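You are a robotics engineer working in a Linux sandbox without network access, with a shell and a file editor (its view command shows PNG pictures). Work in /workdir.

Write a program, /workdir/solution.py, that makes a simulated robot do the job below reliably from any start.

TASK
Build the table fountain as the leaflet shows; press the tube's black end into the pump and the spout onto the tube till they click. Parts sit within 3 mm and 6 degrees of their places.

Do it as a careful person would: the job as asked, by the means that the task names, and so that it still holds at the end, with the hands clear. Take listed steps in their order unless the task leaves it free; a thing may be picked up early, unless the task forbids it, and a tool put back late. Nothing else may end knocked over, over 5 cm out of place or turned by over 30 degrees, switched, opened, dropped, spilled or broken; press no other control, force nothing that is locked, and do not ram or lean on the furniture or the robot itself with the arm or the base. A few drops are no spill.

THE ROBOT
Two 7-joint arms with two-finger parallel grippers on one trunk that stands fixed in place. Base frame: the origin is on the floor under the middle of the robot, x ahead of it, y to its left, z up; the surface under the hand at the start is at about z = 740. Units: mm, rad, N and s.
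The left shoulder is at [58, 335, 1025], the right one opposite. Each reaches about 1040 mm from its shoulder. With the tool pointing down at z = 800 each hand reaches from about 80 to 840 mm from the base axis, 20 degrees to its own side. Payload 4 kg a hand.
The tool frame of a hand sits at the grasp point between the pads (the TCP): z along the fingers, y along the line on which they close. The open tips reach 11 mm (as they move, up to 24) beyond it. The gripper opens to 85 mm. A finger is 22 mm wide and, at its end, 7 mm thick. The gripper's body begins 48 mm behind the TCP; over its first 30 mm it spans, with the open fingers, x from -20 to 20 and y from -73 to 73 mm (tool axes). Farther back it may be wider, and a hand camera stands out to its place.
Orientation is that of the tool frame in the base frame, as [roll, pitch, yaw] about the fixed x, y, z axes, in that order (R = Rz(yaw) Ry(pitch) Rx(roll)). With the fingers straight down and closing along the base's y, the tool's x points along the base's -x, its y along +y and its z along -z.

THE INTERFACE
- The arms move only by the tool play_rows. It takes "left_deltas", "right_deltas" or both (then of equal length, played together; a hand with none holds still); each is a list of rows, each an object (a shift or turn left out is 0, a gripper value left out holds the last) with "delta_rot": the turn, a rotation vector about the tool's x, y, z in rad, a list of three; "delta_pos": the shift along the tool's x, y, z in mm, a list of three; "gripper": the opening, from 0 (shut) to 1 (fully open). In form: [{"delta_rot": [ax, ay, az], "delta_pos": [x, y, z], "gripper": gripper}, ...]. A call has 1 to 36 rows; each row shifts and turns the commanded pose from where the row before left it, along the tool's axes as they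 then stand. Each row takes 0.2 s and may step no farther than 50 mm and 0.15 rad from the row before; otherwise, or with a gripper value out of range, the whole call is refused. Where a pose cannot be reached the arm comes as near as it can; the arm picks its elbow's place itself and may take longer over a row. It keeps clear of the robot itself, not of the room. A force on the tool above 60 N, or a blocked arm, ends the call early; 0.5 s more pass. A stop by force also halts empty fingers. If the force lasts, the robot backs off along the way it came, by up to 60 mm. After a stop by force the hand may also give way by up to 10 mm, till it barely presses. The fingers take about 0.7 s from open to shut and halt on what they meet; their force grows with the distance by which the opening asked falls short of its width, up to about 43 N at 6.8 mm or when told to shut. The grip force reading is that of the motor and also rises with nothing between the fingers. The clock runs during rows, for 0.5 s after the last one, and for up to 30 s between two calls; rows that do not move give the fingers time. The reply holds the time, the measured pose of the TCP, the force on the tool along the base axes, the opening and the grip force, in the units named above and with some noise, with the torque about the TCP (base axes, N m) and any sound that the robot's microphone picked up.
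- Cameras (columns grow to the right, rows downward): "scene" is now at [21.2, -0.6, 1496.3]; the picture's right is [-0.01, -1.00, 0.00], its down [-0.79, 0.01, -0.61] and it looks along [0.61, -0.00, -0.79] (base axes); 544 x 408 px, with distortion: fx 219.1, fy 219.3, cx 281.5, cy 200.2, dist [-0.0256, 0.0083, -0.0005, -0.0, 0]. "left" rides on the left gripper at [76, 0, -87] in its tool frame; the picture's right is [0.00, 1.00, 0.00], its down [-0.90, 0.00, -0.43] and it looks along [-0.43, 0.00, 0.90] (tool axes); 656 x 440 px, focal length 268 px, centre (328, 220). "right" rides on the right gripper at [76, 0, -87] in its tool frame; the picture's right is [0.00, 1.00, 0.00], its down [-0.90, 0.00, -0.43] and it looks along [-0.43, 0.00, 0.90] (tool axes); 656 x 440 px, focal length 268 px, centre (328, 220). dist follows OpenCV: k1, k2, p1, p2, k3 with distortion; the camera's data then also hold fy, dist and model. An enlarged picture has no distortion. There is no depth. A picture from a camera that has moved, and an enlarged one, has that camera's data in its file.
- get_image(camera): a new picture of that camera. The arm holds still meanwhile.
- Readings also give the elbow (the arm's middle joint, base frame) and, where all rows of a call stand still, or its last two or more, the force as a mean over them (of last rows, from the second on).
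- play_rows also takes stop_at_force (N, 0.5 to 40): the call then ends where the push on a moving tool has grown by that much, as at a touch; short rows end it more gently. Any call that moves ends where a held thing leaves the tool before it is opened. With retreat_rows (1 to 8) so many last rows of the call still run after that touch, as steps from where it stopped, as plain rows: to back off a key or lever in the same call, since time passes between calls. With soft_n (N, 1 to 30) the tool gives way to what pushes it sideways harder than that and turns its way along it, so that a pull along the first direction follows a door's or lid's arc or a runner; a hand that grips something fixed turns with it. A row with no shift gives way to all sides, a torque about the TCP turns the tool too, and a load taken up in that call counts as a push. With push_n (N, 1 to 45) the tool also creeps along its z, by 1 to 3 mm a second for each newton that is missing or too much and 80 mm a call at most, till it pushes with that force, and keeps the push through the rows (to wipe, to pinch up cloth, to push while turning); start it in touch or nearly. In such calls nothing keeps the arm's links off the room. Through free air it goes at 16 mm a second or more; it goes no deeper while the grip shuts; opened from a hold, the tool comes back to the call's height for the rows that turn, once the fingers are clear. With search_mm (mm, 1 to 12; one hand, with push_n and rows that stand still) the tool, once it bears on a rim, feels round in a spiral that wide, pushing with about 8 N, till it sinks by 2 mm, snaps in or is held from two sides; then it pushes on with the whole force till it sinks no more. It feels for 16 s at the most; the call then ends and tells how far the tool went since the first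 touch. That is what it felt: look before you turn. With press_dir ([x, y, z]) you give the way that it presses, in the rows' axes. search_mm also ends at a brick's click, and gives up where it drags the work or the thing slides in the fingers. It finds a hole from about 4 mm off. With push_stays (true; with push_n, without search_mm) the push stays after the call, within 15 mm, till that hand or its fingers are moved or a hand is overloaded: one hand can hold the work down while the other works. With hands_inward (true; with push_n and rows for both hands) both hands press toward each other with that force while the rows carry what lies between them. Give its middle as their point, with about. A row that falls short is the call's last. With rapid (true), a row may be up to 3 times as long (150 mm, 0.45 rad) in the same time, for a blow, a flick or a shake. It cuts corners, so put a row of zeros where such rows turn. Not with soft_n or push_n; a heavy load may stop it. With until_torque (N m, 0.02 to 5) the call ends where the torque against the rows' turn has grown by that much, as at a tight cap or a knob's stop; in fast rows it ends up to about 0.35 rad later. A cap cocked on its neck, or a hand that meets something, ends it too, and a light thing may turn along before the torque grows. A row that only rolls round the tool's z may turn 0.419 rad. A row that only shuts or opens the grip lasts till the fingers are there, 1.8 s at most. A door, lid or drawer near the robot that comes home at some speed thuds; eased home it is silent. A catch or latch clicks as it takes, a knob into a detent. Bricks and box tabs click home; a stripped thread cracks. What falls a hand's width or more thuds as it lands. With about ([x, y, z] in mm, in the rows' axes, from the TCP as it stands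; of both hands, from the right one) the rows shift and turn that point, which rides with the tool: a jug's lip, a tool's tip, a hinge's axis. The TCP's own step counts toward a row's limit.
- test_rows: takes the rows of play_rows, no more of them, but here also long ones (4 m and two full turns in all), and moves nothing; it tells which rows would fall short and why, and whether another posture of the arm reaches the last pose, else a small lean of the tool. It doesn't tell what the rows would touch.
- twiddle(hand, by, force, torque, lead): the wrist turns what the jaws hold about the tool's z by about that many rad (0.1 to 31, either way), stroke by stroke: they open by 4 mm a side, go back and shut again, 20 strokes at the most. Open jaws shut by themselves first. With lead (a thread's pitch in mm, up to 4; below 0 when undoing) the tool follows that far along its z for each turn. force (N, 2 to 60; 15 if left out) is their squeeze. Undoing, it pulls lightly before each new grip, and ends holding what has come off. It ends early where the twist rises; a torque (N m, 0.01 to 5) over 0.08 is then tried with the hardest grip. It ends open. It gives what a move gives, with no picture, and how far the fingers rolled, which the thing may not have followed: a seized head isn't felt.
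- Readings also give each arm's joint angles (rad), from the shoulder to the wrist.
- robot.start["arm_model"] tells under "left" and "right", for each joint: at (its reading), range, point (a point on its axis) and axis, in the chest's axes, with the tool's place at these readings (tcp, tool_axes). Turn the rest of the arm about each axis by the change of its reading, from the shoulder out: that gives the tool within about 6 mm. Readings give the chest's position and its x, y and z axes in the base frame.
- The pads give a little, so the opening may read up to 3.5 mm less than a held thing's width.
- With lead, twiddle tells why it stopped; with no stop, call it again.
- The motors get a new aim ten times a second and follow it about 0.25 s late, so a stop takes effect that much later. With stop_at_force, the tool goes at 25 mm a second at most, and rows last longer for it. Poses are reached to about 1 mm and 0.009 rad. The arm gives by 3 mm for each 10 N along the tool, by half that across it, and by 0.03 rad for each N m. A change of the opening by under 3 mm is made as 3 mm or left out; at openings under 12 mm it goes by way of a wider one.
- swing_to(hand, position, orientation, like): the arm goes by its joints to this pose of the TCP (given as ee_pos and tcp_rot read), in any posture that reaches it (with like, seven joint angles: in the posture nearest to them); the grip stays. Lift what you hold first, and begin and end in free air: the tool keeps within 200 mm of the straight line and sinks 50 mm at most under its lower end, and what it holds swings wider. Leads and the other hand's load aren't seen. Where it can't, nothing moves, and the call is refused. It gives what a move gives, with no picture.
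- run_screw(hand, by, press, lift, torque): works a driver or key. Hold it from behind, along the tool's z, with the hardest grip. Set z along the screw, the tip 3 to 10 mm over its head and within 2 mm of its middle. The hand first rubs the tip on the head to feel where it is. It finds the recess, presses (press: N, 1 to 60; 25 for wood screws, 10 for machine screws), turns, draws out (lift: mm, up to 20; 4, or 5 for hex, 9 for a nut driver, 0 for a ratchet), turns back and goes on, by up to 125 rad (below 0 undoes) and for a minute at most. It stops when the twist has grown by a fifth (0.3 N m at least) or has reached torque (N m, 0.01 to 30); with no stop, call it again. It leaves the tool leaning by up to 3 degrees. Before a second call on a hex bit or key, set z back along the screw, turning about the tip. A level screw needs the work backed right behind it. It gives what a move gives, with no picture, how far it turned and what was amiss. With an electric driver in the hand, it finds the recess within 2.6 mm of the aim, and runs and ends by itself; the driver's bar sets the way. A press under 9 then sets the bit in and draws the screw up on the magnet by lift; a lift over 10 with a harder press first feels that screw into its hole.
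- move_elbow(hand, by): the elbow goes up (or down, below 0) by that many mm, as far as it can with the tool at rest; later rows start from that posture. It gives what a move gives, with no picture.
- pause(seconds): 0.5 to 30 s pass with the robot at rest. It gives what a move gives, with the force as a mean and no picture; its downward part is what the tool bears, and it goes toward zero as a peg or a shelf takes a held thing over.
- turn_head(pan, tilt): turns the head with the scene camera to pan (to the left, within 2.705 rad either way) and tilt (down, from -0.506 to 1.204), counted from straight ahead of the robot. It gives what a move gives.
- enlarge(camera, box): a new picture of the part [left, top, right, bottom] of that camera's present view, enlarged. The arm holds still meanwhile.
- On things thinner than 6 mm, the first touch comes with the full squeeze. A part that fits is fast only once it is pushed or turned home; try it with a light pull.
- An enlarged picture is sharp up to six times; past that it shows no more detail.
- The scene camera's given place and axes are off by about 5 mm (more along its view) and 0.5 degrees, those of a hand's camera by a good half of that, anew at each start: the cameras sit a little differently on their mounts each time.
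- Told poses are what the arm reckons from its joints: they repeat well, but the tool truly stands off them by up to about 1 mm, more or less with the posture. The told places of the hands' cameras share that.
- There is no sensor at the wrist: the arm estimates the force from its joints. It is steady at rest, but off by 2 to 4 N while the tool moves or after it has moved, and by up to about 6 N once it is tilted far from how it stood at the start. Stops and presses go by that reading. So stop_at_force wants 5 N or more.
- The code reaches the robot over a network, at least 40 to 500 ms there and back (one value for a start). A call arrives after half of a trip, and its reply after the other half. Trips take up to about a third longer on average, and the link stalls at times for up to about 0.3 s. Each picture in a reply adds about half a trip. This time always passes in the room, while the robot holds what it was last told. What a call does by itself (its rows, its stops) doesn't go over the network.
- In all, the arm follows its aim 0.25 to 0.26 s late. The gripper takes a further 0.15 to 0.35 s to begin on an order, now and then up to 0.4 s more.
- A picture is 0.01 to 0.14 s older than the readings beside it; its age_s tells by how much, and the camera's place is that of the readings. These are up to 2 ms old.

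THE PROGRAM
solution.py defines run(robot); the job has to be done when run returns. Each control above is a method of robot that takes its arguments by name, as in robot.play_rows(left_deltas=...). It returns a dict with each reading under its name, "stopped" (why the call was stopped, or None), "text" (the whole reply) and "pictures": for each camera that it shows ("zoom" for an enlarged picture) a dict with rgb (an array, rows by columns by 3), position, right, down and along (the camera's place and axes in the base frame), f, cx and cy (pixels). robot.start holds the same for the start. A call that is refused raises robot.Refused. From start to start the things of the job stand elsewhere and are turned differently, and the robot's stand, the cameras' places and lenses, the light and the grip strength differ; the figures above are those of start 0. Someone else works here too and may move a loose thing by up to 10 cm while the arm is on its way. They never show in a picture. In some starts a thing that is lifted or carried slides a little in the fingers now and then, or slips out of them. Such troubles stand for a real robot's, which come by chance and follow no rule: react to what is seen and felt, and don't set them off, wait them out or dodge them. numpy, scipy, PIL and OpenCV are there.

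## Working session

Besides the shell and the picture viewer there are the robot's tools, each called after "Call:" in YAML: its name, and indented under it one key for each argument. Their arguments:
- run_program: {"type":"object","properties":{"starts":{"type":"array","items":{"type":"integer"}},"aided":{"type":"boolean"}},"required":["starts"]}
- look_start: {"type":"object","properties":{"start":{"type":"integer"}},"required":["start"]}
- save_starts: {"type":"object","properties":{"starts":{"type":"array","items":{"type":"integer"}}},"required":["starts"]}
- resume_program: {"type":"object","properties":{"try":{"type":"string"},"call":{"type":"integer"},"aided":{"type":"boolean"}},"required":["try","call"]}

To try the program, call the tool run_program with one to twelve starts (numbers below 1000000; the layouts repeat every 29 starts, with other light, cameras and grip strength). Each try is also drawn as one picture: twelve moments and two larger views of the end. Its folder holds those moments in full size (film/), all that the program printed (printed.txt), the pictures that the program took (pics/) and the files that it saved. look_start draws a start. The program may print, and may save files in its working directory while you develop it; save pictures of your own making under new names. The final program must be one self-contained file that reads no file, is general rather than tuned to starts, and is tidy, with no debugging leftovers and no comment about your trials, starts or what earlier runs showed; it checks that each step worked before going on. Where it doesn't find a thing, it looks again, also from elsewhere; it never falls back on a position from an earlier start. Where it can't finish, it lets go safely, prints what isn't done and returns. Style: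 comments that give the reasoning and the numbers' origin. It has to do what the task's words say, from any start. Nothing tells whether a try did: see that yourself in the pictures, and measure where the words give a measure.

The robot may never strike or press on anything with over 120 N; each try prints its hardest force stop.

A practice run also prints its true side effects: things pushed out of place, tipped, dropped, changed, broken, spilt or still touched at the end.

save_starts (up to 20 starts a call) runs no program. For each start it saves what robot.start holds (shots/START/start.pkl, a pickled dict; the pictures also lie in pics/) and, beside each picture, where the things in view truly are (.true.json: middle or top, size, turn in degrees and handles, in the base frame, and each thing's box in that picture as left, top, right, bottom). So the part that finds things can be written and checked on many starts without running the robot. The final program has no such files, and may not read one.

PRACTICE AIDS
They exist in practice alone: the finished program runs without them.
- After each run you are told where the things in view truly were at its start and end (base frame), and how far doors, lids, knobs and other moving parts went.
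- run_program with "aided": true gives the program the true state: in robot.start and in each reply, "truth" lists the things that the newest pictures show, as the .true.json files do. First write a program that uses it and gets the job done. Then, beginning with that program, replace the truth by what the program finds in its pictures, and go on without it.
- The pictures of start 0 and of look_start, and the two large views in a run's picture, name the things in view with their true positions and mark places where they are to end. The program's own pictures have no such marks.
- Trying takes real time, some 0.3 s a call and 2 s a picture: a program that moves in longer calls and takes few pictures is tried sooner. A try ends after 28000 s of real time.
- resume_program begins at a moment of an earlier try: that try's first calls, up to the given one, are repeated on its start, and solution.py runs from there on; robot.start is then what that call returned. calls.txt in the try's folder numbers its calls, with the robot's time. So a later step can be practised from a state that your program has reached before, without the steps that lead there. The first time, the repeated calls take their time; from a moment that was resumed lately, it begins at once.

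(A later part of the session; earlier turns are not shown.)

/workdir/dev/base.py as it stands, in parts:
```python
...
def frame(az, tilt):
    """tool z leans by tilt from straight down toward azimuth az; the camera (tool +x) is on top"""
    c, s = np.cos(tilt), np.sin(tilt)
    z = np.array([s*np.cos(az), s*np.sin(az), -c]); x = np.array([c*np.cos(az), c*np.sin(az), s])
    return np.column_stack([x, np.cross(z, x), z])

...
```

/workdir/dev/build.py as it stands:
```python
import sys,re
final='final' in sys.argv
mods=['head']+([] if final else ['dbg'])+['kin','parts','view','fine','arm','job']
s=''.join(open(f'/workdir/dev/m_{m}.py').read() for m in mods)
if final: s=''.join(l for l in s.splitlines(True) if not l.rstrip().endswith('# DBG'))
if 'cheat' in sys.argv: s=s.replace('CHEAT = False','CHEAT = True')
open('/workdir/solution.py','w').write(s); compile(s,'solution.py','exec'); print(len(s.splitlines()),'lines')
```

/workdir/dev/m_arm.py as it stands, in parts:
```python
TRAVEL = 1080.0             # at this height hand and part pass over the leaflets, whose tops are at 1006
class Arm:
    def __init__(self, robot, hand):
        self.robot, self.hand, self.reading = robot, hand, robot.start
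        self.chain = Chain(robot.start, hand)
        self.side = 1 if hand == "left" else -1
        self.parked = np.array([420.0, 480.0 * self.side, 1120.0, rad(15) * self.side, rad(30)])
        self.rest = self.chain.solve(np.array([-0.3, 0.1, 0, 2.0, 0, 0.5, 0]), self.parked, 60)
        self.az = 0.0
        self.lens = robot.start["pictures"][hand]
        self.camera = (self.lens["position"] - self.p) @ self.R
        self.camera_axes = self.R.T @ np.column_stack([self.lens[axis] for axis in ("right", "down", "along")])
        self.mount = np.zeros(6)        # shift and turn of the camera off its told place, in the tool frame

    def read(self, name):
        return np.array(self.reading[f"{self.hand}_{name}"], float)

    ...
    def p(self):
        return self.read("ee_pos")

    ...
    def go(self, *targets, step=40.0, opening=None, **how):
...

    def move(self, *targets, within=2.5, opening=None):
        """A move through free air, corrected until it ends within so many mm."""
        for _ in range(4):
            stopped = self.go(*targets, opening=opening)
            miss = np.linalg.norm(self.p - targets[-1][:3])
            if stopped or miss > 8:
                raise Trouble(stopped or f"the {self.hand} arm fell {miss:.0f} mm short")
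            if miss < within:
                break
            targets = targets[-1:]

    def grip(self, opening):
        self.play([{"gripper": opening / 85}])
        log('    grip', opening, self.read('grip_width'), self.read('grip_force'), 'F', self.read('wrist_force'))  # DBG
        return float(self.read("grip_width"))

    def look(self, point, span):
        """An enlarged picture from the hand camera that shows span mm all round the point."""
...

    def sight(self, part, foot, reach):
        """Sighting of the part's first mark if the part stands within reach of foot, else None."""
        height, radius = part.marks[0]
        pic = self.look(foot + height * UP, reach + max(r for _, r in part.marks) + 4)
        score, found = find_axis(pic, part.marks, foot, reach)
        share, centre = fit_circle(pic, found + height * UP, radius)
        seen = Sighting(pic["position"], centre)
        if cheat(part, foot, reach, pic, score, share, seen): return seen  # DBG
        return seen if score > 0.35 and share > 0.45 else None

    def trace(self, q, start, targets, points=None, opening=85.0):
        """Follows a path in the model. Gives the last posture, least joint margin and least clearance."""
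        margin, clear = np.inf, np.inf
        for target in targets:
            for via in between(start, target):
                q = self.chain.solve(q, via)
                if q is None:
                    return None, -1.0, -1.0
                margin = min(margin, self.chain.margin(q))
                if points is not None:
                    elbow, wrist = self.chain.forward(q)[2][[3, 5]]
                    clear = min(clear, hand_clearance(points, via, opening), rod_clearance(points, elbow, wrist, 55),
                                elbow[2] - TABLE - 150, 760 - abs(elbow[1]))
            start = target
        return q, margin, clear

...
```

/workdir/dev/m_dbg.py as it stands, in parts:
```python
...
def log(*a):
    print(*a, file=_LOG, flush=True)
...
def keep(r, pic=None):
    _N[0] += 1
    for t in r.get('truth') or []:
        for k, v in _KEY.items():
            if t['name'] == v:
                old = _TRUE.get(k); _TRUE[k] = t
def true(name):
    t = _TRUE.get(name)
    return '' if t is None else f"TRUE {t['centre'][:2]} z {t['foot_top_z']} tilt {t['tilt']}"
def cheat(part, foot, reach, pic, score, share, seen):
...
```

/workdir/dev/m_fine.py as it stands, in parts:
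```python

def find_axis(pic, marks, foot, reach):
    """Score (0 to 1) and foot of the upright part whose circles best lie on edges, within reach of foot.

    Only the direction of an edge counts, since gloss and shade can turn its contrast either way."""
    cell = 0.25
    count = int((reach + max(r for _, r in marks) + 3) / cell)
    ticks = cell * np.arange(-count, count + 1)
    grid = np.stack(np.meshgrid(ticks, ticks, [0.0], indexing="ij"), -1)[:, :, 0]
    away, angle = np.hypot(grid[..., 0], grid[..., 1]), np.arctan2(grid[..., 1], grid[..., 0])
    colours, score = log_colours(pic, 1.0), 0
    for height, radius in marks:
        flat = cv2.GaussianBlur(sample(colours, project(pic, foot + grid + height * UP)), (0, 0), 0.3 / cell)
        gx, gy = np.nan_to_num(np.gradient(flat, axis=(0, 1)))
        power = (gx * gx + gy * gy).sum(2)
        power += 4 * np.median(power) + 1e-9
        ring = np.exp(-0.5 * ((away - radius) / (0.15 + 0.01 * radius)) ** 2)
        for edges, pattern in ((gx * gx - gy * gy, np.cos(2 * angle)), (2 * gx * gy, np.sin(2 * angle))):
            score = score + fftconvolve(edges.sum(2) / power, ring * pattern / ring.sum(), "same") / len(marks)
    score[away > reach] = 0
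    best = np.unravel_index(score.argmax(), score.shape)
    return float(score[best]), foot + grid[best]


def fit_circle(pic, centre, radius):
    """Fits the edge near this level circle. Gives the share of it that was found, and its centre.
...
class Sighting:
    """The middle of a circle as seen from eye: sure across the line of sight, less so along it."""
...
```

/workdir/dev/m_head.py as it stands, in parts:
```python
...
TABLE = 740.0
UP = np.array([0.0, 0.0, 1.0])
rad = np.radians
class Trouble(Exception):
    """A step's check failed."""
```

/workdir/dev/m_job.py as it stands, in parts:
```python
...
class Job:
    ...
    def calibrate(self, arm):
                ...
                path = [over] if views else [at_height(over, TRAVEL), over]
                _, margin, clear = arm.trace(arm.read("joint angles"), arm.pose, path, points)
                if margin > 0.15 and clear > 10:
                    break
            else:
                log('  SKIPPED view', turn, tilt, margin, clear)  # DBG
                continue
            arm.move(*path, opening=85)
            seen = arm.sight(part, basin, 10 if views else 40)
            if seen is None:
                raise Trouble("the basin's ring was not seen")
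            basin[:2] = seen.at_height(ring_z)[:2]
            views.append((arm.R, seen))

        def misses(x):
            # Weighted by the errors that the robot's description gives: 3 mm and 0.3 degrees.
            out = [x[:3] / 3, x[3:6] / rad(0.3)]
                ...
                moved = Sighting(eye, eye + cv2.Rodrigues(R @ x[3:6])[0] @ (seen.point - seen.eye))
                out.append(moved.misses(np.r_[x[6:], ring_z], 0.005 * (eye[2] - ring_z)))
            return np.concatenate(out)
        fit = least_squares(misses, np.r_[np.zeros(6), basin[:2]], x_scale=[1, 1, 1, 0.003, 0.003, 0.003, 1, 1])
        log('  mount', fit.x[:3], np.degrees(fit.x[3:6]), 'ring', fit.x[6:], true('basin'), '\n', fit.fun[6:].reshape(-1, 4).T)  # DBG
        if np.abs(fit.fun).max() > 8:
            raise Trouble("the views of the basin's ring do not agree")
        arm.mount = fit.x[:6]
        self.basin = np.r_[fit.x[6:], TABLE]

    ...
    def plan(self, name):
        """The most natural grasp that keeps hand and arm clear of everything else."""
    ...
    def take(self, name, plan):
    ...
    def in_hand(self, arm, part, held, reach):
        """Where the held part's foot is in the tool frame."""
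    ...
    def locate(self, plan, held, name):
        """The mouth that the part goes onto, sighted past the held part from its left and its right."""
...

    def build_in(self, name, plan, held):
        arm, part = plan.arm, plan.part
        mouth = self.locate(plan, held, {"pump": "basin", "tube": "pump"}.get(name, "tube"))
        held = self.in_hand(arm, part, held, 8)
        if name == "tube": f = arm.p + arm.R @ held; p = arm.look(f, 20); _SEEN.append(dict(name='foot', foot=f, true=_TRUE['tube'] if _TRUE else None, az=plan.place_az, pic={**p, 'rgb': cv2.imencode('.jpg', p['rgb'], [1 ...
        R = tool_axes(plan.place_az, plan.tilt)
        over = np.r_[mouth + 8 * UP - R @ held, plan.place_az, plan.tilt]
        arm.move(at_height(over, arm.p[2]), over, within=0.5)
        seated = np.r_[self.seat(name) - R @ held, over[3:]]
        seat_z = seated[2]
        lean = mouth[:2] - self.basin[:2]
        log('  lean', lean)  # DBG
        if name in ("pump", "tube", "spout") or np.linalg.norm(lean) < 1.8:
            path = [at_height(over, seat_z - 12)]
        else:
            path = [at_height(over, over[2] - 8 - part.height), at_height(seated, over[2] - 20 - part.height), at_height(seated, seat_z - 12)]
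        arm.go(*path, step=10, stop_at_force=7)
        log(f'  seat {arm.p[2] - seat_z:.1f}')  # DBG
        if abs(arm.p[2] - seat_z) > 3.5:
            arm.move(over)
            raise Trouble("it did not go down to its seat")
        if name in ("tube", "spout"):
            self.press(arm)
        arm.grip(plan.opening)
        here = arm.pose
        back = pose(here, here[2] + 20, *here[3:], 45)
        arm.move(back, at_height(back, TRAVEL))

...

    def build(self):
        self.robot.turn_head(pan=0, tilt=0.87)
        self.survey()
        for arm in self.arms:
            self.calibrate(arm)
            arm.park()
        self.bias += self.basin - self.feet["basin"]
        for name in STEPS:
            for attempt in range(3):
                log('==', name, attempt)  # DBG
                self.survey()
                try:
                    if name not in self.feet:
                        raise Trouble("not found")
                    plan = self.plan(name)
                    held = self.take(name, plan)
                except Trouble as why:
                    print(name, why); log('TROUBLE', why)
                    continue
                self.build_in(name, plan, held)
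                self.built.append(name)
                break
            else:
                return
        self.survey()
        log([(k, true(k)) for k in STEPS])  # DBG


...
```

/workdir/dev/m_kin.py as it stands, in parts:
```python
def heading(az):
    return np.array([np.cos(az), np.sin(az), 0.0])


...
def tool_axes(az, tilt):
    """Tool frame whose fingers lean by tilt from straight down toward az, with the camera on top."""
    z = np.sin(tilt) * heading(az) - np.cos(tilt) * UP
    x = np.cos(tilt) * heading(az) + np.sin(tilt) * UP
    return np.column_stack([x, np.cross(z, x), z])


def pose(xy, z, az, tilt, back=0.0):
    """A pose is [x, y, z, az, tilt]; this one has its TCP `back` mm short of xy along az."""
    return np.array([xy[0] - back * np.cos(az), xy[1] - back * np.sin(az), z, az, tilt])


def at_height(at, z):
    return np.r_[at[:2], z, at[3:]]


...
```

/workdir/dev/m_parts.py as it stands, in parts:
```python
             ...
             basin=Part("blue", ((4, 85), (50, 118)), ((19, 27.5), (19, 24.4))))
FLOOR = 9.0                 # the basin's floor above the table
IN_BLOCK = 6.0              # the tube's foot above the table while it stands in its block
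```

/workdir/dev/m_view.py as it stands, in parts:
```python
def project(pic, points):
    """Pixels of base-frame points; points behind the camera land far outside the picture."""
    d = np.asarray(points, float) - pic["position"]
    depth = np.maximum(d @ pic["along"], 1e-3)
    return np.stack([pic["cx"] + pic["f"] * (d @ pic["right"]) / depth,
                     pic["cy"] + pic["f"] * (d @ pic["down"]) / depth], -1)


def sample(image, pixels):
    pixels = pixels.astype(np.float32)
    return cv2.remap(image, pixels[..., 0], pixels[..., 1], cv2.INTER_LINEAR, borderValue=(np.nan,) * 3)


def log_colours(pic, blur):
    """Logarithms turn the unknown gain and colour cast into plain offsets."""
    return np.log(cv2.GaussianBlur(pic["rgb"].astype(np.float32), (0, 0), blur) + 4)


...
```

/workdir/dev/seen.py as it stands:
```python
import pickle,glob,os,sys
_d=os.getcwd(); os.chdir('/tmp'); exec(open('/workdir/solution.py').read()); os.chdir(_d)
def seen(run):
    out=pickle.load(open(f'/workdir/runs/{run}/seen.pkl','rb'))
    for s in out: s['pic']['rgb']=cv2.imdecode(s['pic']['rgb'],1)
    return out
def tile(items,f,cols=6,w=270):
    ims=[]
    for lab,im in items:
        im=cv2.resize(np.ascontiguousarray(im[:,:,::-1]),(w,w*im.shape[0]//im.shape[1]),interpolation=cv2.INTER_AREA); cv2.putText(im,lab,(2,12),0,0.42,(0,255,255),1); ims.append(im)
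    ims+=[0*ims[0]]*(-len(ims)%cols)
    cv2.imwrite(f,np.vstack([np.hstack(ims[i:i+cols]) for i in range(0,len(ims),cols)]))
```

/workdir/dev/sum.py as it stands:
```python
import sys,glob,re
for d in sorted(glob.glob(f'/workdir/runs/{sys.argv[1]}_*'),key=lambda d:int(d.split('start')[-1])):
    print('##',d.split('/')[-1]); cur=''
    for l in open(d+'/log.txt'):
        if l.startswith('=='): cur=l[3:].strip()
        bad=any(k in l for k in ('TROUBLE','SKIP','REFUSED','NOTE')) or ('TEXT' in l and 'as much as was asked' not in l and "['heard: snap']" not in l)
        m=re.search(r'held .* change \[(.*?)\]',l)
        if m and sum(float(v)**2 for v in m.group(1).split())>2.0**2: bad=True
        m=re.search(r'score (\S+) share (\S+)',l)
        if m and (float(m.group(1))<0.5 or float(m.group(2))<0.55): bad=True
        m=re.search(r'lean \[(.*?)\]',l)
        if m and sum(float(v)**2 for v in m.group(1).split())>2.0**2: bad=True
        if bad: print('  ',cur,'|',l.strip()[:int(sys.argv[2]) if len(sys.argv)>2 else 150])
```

```bash
cd /workdir; python3 dev/sum.py 011 170; grep -A22 "== spout 0" runs/011_start4/log.txt | cut -c1-170 | grep -v "find blo"
```

```text
## 011_start0
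   middle dish 0 | lean [2.03 1.12]
   small dish 0 | held [-16.97  -1.71  33.38] change [-0.09  2.06  0.  ] tcp [ 655.1   85.  1043.8]
   blue bead 0 | lean [ 1.13 -1.66]
## 011_start1
    | sight#1 basin score 0.66 share 0.44 [633.56  77.05 759.  ] dz -1.8 TRUE [630.0, 70.0] z [740.0, 790.0] tilt 0
    | TROUBLE the basin's ring was not seen
## 011_start2
   tube 0 | lean [ 0.64 -1.94]
## 011_start3
## 011_start4
    | sight#6 basin score 0.57 share 0.50 [631.68  19.61 759.  ] dz -1.4 TRUE [630.0, 20.0] z [740.0, 790.0] tilt 0
   pump 0 | held [-14.16  -1.82  37.82] change [1.34 1.51 0.  ] tcp [619.4 106.4 853.5]
   spout 0 | TEXT ['stopped in row 4 (right hand): the held thing left the tool; the commanded pose is now the measured one']
   spout 0 | TROUBLE stopped in row 4 (right hand): the held thing left the tool; the commanded pose is now the measured one
## 011_start6
   pump 0 | sight#10 pump score 0.29 share 0.49 [525.02 249.33 782.  ] dz 0.1 TRUE [469.0, 241.0] z [740.0, 782.0] tilt 0
   pump 0 | TROUBLE it is not where it seemed to be
   cover 0 | lean [-1.83  1.09]
   white bead 0 | TROUBLE it did not go down to its seat
## 011_start7
   tube 0 | held [-119.23   -0.47   89.1 ] change [-1.24  1.79  0.  ] tcp [598.8 185.  964.6]
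   middle dish 0 | held [-18.9   -2.06  31.6 ] change [-1.85  1.36  0.  ] tcp [ 588.2   84.1 1042.2]
   brown bead 0 | lean [ 0.88 -1.82]
   blue bead 0 | TROUBLE it did not go down to its seat
## 011_start8
   brown bead 0 | lean [ 1.63 -1.55]
   spout 0 | lean [ 1.73 -1.2 ]
   spout 0 | TROUBLE it did not go down to its seat
== spout 0
    l go [ 420.  480. 1120.] [15. 30.] err [0.9 0.5 0.3] F [1.2 0.2 1.3] w 52.5 t 426.4 q [-1.9  0.6 -2.1  1.9  0.8  1.1 -0.6]
    swung 0.6168098785329077 [-0.48 -0.17  0.01  1.91 -0.14  0.9   0.28] 433.9
  find spout 0.94 [ 497.33 -134.67] TRUE [494.0, -136.0] z [740.0, 777.0] tilt 0
  plan right az 25 tilt 35 place 32 slack 20 clear 30 cost 1.9
    r go [ 490. -138.  822.] [25. 35.] err [ 0.9  0.5 -0.1] F [-2.3 -1.2  1.9] w 52.5 t 440.2 q [ 0.7  0.6  0.4  2.4  0.5 -0.4 -0.5]
  sight#56 spout score 0.78 share 1.00 [ 494.72 -135.35  777.  ] dz -11.6 TRUE [494.0, -136.0] z [740.0, 777.0] tilt 0
    r go [ 487.4 -138.7  822. ] [25. 35.] err [-0.4 -0.2  0. ] F [-0.2 -1.1 -0.1] w 52.5 t 441.4 q [ 0.7  0.6  0.4  2.4  0.5 -0.4 -0.5]
    r go [ 487.4 -138.7  770. ] [25. 35.] err [-0.  -0.  -0.8] F [-2.3 -1.6  1.9] w 52.5 t 444.2 q [ 0.7  0.8  0.4  2.4  0.4 -0.6 -0.5]
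    grip 0 30.9 41.0 F [-2.7 -2.1  1.9]
  sight#57 spout score 0.70 share 1.00 [ 494.86 -135.27  777.  ] dz -5.5 TRUE [494.0, -136.0] z [740.0, 777.0] tilt 0
  held [-9.92  0.01 28.7 ] change [ 0.14  0.08 -0.  ] tcp [ 487.3 -138.8  769.2]
    TEXT ['stopped in row 4 (right hand): the held thing left the tool; the commanded pose is now the measured one']
    r go [ 487.4 -138.7 1080. ] [25. 35.] err [   0.1    0.5 -173.8] F [-1.7  0.   0.4] w 0.0 t 448.0 q [ 0.5  0.3  0.1  2.3  0.6 -0.1 -0.6]
TROUBLE stopped in row 4 (right hand): the held thing left the tool; the commanded pose is now the measured one
== spout 1
    r go [ 420. -480. 1120.] [-15.  30.] err [-0.9 -0.3 -0.3] F [-0.9  0.5  0.5] w 0.0 t 451.8 q [-0.5 -0.2 -0.   1.9 -0.2  0.9  0.3]
  find spout 0.95 [488. -24.] TRUE [485.0, -25.0] z [740.0, 777.0] tilt 0
  plan right az 16 tilt 35 place 32 slack 20 clear 21 cost 2.6
    r go [480.3 -26.2 822. ] [16. 35.] err [ 1.  -1.3 -2.9] F [ 0.1 -0.2  2.2] w 51.6 t 459.0 q [ 0.4  0.7 -0.5  2.1  1.9  0.6 -2.3]
    r go [480.3 -26.2 822. ] [16. 35.] err [ 0.  -0.4  0.7] F [ 0.3 -0.7  0.3] w 51.6 t 459.9 q [ 0.4  0.7 -0.5  2.1  1.9  0.6 -2.3]
```

```bash
cd /workdir && for s in 6 7 8; do tail -16 runs/011_start$s/log.txt | cut -c1-165; echo; done; cat > /tmp/v.py <<'E'
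exec(open('/workdir/dev/seen.py').read())
it=[]
S=seen('011_start1'); it+=[('1 ring',S[1]['pic']['rgb'])]
S=seen('011_start4'); it+=[('4 ring',S[6]['pic']['rgb'])]
for r in (6,7,8): S=seen(f'011_start{r}'); it+=[(f'{r} '+s['name'],s['pic']['rgb']) for s in S[-1:]]
for r in (0,2,3,4,6,7,8): it+=[(f'{r} foot',s['pic']['rgb']) for s in seen(f'011_start{r}') if s['name']=='foot']
tile(it,'/tmp/a.png',4,400)
E
python3 /tmp/v.py
```

```text
  sight#34 tube score 0.91 share 0.88 [629.99 -30.08 981.  ] dz 2.4 TRUE [631.0, -30.0] z [779.0, 981.0] tilt 0
    l go [ 601.9   39.7 1032.6] [-33.  52.] err [-0.9  0.3 -1.5] F [-2.9 -0.8 -4.2] w 31.7 t 274.8 q [-2.6 -0.3 -3.   2.   1.5 -0.2 -1.4]
  sight#35 tube score 0.86 share 0.97 [630.48 -30.41 981.  ] dz 2.2 TRUE [631.0, -30.0] z [779.0, 981.0] tilt 0
  mouth [630.23 -30.21 981.04] [ 0.67 -0.41  0.39  0.14 -0.67  0.41 -0.39  0.12  0.02] TRUE [631.0, -30.0] z [779.0, 981.0] tilt 0
  sight#36 white bead score 0.65 share 0.86 [ 611.53   33.2  1028.45] dz -1.5 TRUE [612.0, 33.0] z [1002.0, 1028.0] tilt 3
  held [-13.24  -0.16  26.3 ] change [ 1.59 -0.31 -0.  ] tcp [ 601.    40.  1031.1]
    l go [ 619.6  -23.6 1015.7] [-33.  52.] err [0.2 0.5 0. ] F [-1.3  1.5 -2.5] w 31.7 t 277.4 q [-2.3 -0.5 -2.7  1.8  1.5 -0.2 -1.5]
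    l go [ 619.6  -23.6 1015.7] [-33.  52.] err [0.1 0.4 0.3] F [-1.3  0.6 -2.5] w 31.7 t 278.2 q [-2.3 -0.5 -2.7  1.8  1.5 -0.2 -1.5]
    l go [ 619.6  -23.6 1015.7] [-33.  52.] err [ 0.2  0.2 -0.7] F [-1.5 -0.3 -2.9] w 31.7 t 279.1 q [-2.3 -0.5 -2.6  1.8  1.4 -0.3 -1.5]
    l go [ 619.6  -23.6 1015.7] [-33.  52.] err [ 0.1 -0.   0.2] F [-2.1 -0.2 -1.9] w 31.7 t 279.9 q [-2.3 -0.5 -2.6  1.8  1.5 -0.3 -1.5]
  lean [0.1  0.69]
    TEXT ["stopped in row 16 (left hand): the force on the tool changed by as much as was asked; the commanded pose now lies on the row's line, as far along as t"]
    l go [619.6 -23.6 857.6] [-33.  52.] err [ 0.3 -0.1 16.7] F [-2.8 -0.6 -1. ] w 31.2 t 286.8 q [-2.1 -0.9 -2.3  1.9  0.7 -0.7 -1. ]
  seat 4.7
    l go [ 619.6  -23.6 1015.7] [-33.  52.] err [-0.2 -0.1 -0.1] F [-3.1 -1.1 -2.9] w 31.2 t 288.4 q [-2.3 -0.5 -2.6  1.8  1.5 -0.3 -1.6]
TROUBLE it did not go down to its seat

    l go [ 607.3   53.8 1032.8] [-23.  50.] err [-0.3 -0.7 -1.4] F [-0.3  2.7 -1.5] w 31.2 t 396.6 q [ 0.7  0.3  0.2  1.9  0.3  0.  -0.4]
  sight#53 tube score 0.90 share 0.92 [678.83  69.28 981.  ] dz 0.6 TRUE [680.0, 69.0] z [779.0, 981.0] tilt 0
    l go [ 641.3  133.5 1032.8] [-23.  50.] err [ 0.5  0.2 -0.2] F [-1.   2.1 -1.9] w 31.2 t 398.1 q [ 0.   0.3 -0.3  1.9  0.4  0.  -0.3]
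  sight#54 tube score 0.84 share 0.99 [678.86  68.5  981.  ] dz 0.2 TRUE [680.0, 69.0] z [779.0, 981.0] tilt 0
  mouth [678.37  69.12 982.1 ] [ 0.35 -0.32  0.18 -0.03 -0.35  0.32 -0.26 -0.06  0.55] TRUE [680.0, 69.0] z [779.0, 981.0] tilt 0
  sight#55 blue bead score 0.63 share 1.00 [ 649.77  129.58 1029.82] dz -4.9 TRUE [652.0, 129.0] z [1001.0, 1028.0] tilt 4
  held [-14.72   0.7   24.09] change [-1.78  0.26  0.  ] tcp [ 641.8  133.7 1032.6]
    l go [ 670.4   73.3 1016.9] [-23.  50.] err [-0.2 -1.3  0.3] F [-0.5  2.3 -2.3] w 31.2 t 399.7 q [ 0.4  0.4 -0.1  1.8  0.4  0.1 -0.4]
    l go [ 670.4   73.3 1016.9] [-23.  50.] err [ 0.1  1.  -0.2] F [-0.2  1.6 -2.1] w 31.2 t 400.5 q [ 0.3  0.4 -0.1  1.8  0.4  0.1 -0.4]
    l go [ 670.4   73.3 1016.9] [-23.  50.] err [-0.2 -0.1 -0.1] F [-0.3  2.2 -3.1] w 31.2 t 401.4 q [ 0.3  0.4 -0.1  1.8  0.4  0.  -0.4]
  lean [-0.34 -0.95]
    TEXT ["stopped in row 6 (left hand): the force on the tool changed by as much as was asked; the commanded pose now lies on the row's line, as far along as th"]
    l go [670.4  73.3 957.8] [-23.  50.] err [ 0.4 -0.7 16.2] F [ 0.   3.3 -0.8] w 31.2 t 404.3 q [ 0.5  0.5  0.1  1.9  0.4 -0.1 -0.4]
  seat 4.2
    l go [ 670.4   73.3 1016.9] [-23.  50.] err [ 0.2  0.7 -0.3] F [ 0.9  2.9 -2.2] w 31.2 t 405.3 q [ 0.3  0.4 -0.1  1.8  0.4  0.1 -0.4]
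TROUBLE it did not go down to its seat

  sight#58 tube score 0.86 share 0.94 [632.53  19.57 981.  ] dz 2.4 TRUE [632.0, 19.0] z [779.0, 981.0] tilt 0
    r go [ 571.6   34.6 1036.1] [32. 35.] err [ 0.  -1.3  0.4] F [ 0.4 -0.4 -2.4] w 30.1 t 490.7 q [ 0.4  0.4 -0.3  1.6  0.3  0.6 -0.3]
  sight#59 tube score 0.86 share 0.79 [632.7   19.06 981.  ] dz 2.4 TRUE [632.0, 19.0] z [779.0, 981.0] tilt 0
  mouth [632.46  19.23 981.84] [-0.11 -0.2  -0.07  0.08  0.11  0.2   0.01  0.08  0.42] TRUE [632.0, 19.0] z [779.0, 981.0] tilt 0
  sight#60 spout score 0.61 share 1.00 [ 578.22   38.48 1043.42] dz -5.4 TRUE [578.0, 38.0] z [1004.0, 1041.0] tilt 0
  held [-10.47  -0.95  29.41] change [-0.18  0.55  0.  ] tcp [ 571.6   33.3 1036.5]
    r go [ 625.9   14.1 1019.9] [32. 35.] err [ 0.5  1.3 -0.3] F [-0.4  0.7 -3.2] w 30.1 t 492.7 q [ 0.3  0.5 -0.4  1.5  0.3  0.6 -0.2]
    r go [ 625.9   14.1 1019.9] [32. 35.] err [-1.1 -0.5 -0.2] F [ 0.3  2.2 -2. ] w 30.1 t 493.6 q [ 0.3  0.5 -0.4  1.5  0.3  0.6 -0.3]
    r go [ 625.9   14.1 1019.9] [32. 35.] err [ 0.2  0.  -0.6] F [ 1.1  1.8 -2.7] w 30.1 t 494.5 q [ 0.3  0.5 -0.4  1.5  0.3  0.6 -0.2]
    r go [ 625.9   14.1 1019.9] [32. 35.] err [0.7 0.2 1.2] F [ 0.3  1.4 -2.8] w 30.1 t 495.4 q [ 0.3  0.5 -0.4  1.5  0.3  0.6 -0.2]
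  lean [ 1.73 -1.2 ]
    TEXT ["stopped in row 4 (right hand): the force on the tool changed by as much as was asked; the commanded pose now lies on the row's line, as far along as t"]
    r go [625.9  14.1 987.1] [32. 35.] err [ 0.4  0.8 15.6] F [ 0.2  1.5 -0.2] w 30.1 t 497.4 q [ 0.3  0.5 -0.3  1.5  0.4  0.5 -0.3]
  seat 3.6
    r go [ 625.9   14.1 1019.9] [32. 35.] err [-0.6 -1.2 -1. ] F [ 0.4  0.9 -2.7] w 30.1 t 498.3 q [ 0.3  0.5 -0.3  1.5  0.3  0.6 -0.2]
TROUBLE it did not go down to its seat
```

View /tmp/a.png

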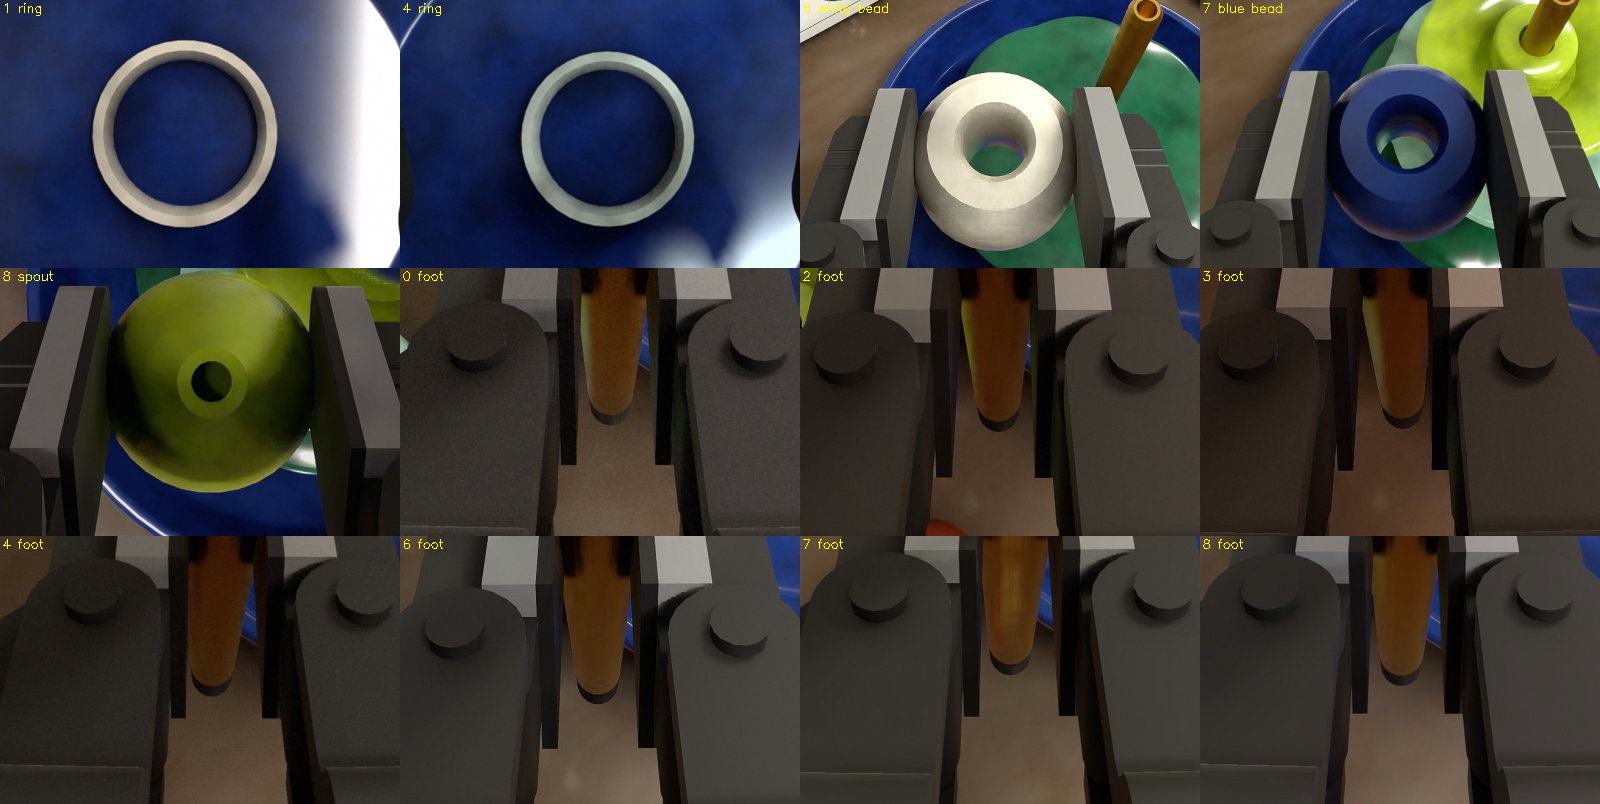

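```bash
cd /workdir && python3 - <<'E'
import re,glob,numpy as np
np.set_printoptions(precision=1,suppress=True,linewidth=200)
v=lambda s:np.array([float(x) for x in s.replace(',',' ').split()])
for d in sorted(glob.glob('runs/011_*'))+['runs/010_start5']:
    out=d[5:]+' '; hand=''
    for l in open(d+'/log.txt'):
        m=re.search(r'mount \[(.*?)\] \[(.*?)\] ring \[(.*?)\] TRUE \[(.*?)\]',l)
        if m: B=v(m[4]); out+=f'm{v(m[1])} r{v(m[3])-B} '
        m=re.search(r'plan (\w)',l)
        if m: hand=m[1]
        m=re.search(r'mouth \[(.*?)\] .* TRUE \[(.*?)\]',l)
        if m: out+=('\n    ' if 'mouthed' not in out and not '\n' in out else '')+f'{hand}{(v(m[1])[:2]-B)}{(v(m[2])-B).astype(int)} '.replace('[ ','[').replace('  ',' ')
    print(out)
E
cat > /tmp/v.py <<'E'
exec(open('/workdir/dev/seen.py').read())
for r in (0,2,3,4,6,7,8):
    s=[s for s in seen(f'011_start{r}') if s['name']=='foot'][0]; pic=s['pic']; f=s['foot']
    h=heading(s['az']); side=np.cross(UP,h)
    t=np.arange(-12,6,0.05); col=log_colours(pic,1)
    best=None
    prof=sample(col,project(pic,f+t[None,:,None]*h+np.arange(-0.6,0.7,0.3)[:,None,None]*side)).mean(0)
    g=np.linalg.norm(ndimage.gaussian_filter1d(prof,2,axis=0,order=1),axis=1)
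    from scipy.signal import find_peaks
    pk=sorted(find_peaks(g,distance=20)[0],key=lambda i:-g[i])[:2]; a,b=sorted(t[pk])
    d=f-pic['position']; A=d@h; H=-d[2]
    print(r,np.round([a,b,A,H,H*(1-(A+a)/(A+b)),(np.r_[s['true']['centre'][:2],0]-f)@h],2),s['true']['tilt'])
E
python3 /tmp/v.py
```

```text
011_start0 m[-0.7 -1.1  3.5] r[-0.1  0. ] m[ 4.3 -0.  -3.6] r[-0.2  0.6] 
    l[-0.3 0.1][0 0] l[-0.8 -0.4][0 0] l[-0.3 0.2][0 0] r[0.3 0.2][1 0] l[1.6 -0.1][1 0] r[1.8 1.7][1 0] l[1.2 0.4][1 0] l[1. 0.2][1 0] l[0.9 -1.1][1 -1] l[0.3 -0.2][1 0] 
011_start1 
011_start2 m[-1.5  0.3  5.1] r[0.1 0.3] m[ 0.  -1.5 -2.9] r[-1.1  0.9] 
    l[0.2 0.2][0 0] l[-0.5 -1.1][0 -1] l[-1.2 0.4][-1 0] r[-1.6 0.2][-1 0] l[-0.8 0.3][-1 0] r[-1.7 0.4][-1 0] l[-0.7 0.2][-1 0] l[-0.8 -0. ][-1 0] r[-1.7 0.7][-1 0] r[-1.8 0.4][-1 0] 
011_start3 m[1.3 2.1 1.9] r[-0.1  0.5] m[ 1.2 -1.2 -2.6] r[-0.4  1.6] 
    r[-0.2 1.8][0 0] l[0.1 2. ][0 1] l[-1.4 1.6][-1 1] r[-0.4 2.8][0 1] r[-0.2 2.5][0 1] r[-0.5 2.3][0 1] l[-0.7 1.6][0 1] l[-0.2 1.4][0 1] l[-0.2 1.4][0 1] r[-0.3 2.7][0 1] 
011_start4 m[ 1.  -2.   0.9] r[0.9 0.2] m[ 1.5  0.  -4.2] r[0.5 0.4] 
    l[1. -0.][0 0] l[0.2 -0.4][-1 -1] r[-0.4 0.5][-1 0] r[0.6 0.4][0 0] l[0.9 0.3][0 0] r[0.6 0.6][0 0] r[0.7 0.4][0 0] l[1. 0.1][0 0] l[0.8 0.1][0 0] r[0.5 0.2][0 0] 
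011_start6 m[1.2 0.2 2.4] r[-0.1  0.2] m[-0.3  0.5  0.6] r[ 0.1 -0.9] 
    r[0. -1.][0 0] l[-0.5 -0.4][0 0] l[-1.7 0.2][-1 0] r[0.8 -1.1][1 0] l[0.2 -0.2][1 0] 
011_start7 m[-1.4 -1.1  1.9] r[-1.1  0.2] m[ 3.   4.5 -1.1] r[-1.3  0.1] 
    l[-0.5 0.8][0 0] l[-2.7 -0. ][-1 -1] l[-1.7 0.6][-1 0] l[-2.3 0.4][-1 0] l[-2.  0.8][-1 0] r[-1.8 1.3][-1 0] l[-0.4 -1.8][0 -1] l[-0.5 -0.6][0 -1] l[-1.6 -0.9][0 -1] 
011_start8 m[ 0.3 -1.2  1. ] r[0.4 0.4] m[-4.3 -0.9  0.8] r[0.7 0.4] 
    r[0.7 0.7][0 0] l[0.3 -0.3][1 0] l[-1. -0.2][-1 0] l[1.1 0.1][1 0] l[0.7 0.3][1 0] r[1.2 -0.6][1 0] r[2.4 -1.1][1 -1] l[1.4 -1.2][1 -1] l[2. -0.8][1 -1] r[2.5 -0.8][2 -1] 
010_start5 m[ 0.7  0.7 -7.5] r[-0.5  0.7] m[-2.1  1.4  0.1] r[-0.1  0.8] 
    l[-0.5 0.7][0 0] l[-1.4 1.3][0 1] r[-1.3 1.2][-1 1] r[-0.2 1.5][0 1] l[-0.2 1.2][0 1] r[0.4 1.6][0 1] l[-0.6 1.7][0 1] l[0.2 1.6][0 1] r[0.2 1.2][0 1] l[0.3 1.5][1 1] 
0 [ -4.15  -1.95  30.8  257.4   19.63   0.58] 0
2 [ -4.95  -2.8   30.32 255.76  19.98   0.01] 0
3 [ -5.35  -3.15  30.96 259.    20.49   0.27] 0
4 [ -5.85  -3.65  31.99 260.97  20.26  -0.95] 0
6 [ -4.55  -2.45  29.91 259.01  19.81   1.22] 0
7 [ -2.6   -0.25  32.78 256.77  18.55   3.52] 0
8 [ -4.5   -2.25  32.11 259.81  19.57   0.19] 0
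```

```bash
cd /workdir && cat > dev/ed.py <<'E'
def sub(f,a,b,n=1):
    f=f'/workdir/dev/m_{f}.py'; s=open(f).read(); assert a in s,(f,a); open(f,'w').write(s.replace(a,b,n))
def cut(f,a,b,new):
    """replace from the start of a up to (not including) b"""
    f=f'/workdir/dev/m_{f}.py'; s=open(f).read(); i=s.index(a); j=s.index(b,i+1) if b else len(s); open(f,'w').write(s[:i]+new+s[j:])
E
python3 - <<'E'
exec(open('/workdir/dev/ed.py').read())
sub('fine','def find_axis(pic, marks, foot, reach):','def find_axis(pic, marks, foot, reach, near_half=False):')
sub('fine','''        for edges, pattern in''','''        if near_half:       # a convolution mirrors its kernel, so this is the half toward the camera
            ring *= grid @ (foot - pic["position"]) > 0
        for edges, pattern in''')
cut('arm','    def move(self','    def grip(','''    def move(self, *targets, within=2.5, opening=None):
        """A move through free air, corrected until it ends within so many mm, seen from above."""
        for _ in range(4):
            stopped = self.go(*targets, opening=opening)
            miss = self.p - targets[-1][:3]
            if stopped or np.linalg.norm(miss) > 8:
                raise Trouble(stopped or f"the {self.hand} arm fell short")
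            if np.linalg.norm(miss * [1, 1, 0.3]) < within:
                break
            targets = targets[-1:]

''')
cut('arm','    def sight(self','    def trace(','''    def sight(self, part, foot, reach, rises=(0,)):
        """Sighting of the part's first mark if the part stands within reach of foot, else None."""
        height, radius = part.marks[0]
        pic = self.look(foot + height * UP, reach + max(r for _, r in part.marks) + 4)
        score, found = max((find_axis(pic, part.marks, foot + rise * UP, reach) for rise in rises), key=lambda r: r[0])
        share, centre = fit_circle(pic, found + height * UP, radius)
        seen = Sighting(pic["position"], centre)
        if cheat(part, foot, reach, pic, score, share, seen): return seen  # DBG
        return seen if score > 0.4 and share > 0.45 else None

''')
sub('arm','''        self.mount = np.zeros(6) ''','''        self.axis = None                # the middle of the basin as this arm measures it
        self.mount = np.zeros(6) ''')
sub('job','seen = arm.sight(part, basin, 10 if views else 40)','seen = arm.sight(part, basin, 12 if views else 40, rises=np.linspace(-12, 12, 7))')
sub('job','self.basin = np.r_[fit.x[6:], TABLE]','self.basin = arm.axis = np.r_[fit.x[6:], TABLE]')
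cut('job','    def build_in(','    def build(self)','''    def plumb_tube(self, plan, held):
        """Leans the hand until the tube hangs upright, and gives its black end in the tool frame."""
        arm, tube = plan.arm, plan.part
        tip = held + tube.height * UP @ tool_axes(0, plan.tilt)
        for _ in range(4):
            top = arm.p + arm.R @ tip
            seen = arm.sight(tube, top - tube.height * UP, 10)
            foot = arm.p + arm.R @ held
            score, foot = find_axis(arm.look(foot, 25), BLACK_END, foot, 16, near_half=True)
            if seen is None or score < 0.3:
                raise Trouble("it is not seen in the hand")
            tip, held = (seen.at_height(top[2]) - arm.p) @ arm.R, (foot - arm.p) @ arm.R
            tilt = np.arctan2(tip[0] - held[0], held[2] - tip[2])
            log(f'  plumb {score:.2f}', foot, held, f'lean {np.degrees(tilt - plan.tilt):.2f}', true('tube'))  # DBG
            if abs(tilt - plan.tilt) < rad(0.8):
                return held
            plan.tilt = tilt
            arm.move(np.r_[foot - tool_axes(plan.place_az, tilt) @ held, plan.place_az, tilt])
        raise Trouble("it does not hang upright")

    def build_in(self, name, plan, held):
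        arm, part = plan.arm, plan.part
        seat = arm.axis + (FLOOR + part.seat) * UP
        for aside in ((0, 0), (0, 0), (2, 0), (-2, 0), (0, 2), (0, -2)):
            mouth = self.locate(plan, held, {"pump": "basin", "tube": "pump"}.get(name, "tube"))
            held = self.plumb_tube(plan, held) if name == "tube" else self.in_hand(arm, part, held, 10)
            R = tool_axes(plan.place_az, plan.tilt)

            def foot_at(point):
                return np.r_[point - R @ held, plan.place_az, plan.tilt]
            mouth += aside[0] * heading(plan.place_az) + aside[1] * R[:, 1]
            over = foot_at(mouth + 12 * UP)
            arm.move(at_height(over, arm.p[2]), over, within=0.6)
            log('  lean', mouth[:2] - seat[:2])  # DBG
            if name in ("tube", "spout"):
                path = [foot_at(np.r_[mouth[:2], seat[2] - 12])]
            else:
                entered = mouth - min(part.height, mouth[2] - seat[2] - 6) * UP
                path = [foot_at(entered), foot_at(seat), foot_at(seat - 12 * UP)][2 * (name == "pump"):]
            stopped = arm.go(*path, step=10, stop_at_force=7)
            above = arm.p[2] - foot_at(seat)[2]
            log(f'  seat {above:.1f}', true(name))  # DBG
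            if stopped and "left the tool" in stopped:
                raise Trouble("it slipped out")
            if -4 < above < 8:
                break
            log('NOTE not seated')  # DBG
            arm.move(at_height(arm.pose, over[2]))
        else:
            raise Trouble("it did not go down to its seat")
        if name in ("tube", "spout"):
            self.press(arm)
        if name == "spout" and np.linalg.norm(mouth[:2] - seat[:2]) > 1.2:
            arm.move(at_height(foot_at(seat), arm.p[2]), within=0.6)
        arm.grip(plan.opening)
        here = arm.pose
        back = pose(here, here[2] + 20, *here[3:], 45)
        arm.move(back, at_height(back, TRAVEL))

    def press(self, arm):
        for sunk in range(2, 32, 2):
            arm.go(arm.pose - [0, 0, 2, 0, 0])
            if "snap" in arm.reading["text"]:
                break
        else:
            log('NOTE no snap')  # DBG
        arm.go(arm.pose + [0, 0, sunk - 2, 0, 0])

''')
cut('job','                    held = self.take(name, plan)','                self.built.append','''                    held = self.take(name, plan)
                    self.build_in(name, plan, held)
                except Trouble as why:
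                    print(name, str(why)[:70]); log('TROUBLE', why)
                    if float(plan.arm.read("grip_width")) > 3 and float(plan.arm.read("grip_force")) > 10: return
                    for k in range(2): keep(self.robot.get_image(camera=plan.arm.hand)); log('NOTE after', true(name), plan.arm.p)
                    continue
''')
sub('parts','FLOOR = 9.0 ','''BLACK_END = ((0, 5.0), (20, 5.0))
FLOOR = 9.0 ''')
E
python3 dev/build.py
```

```text
893 lines
```

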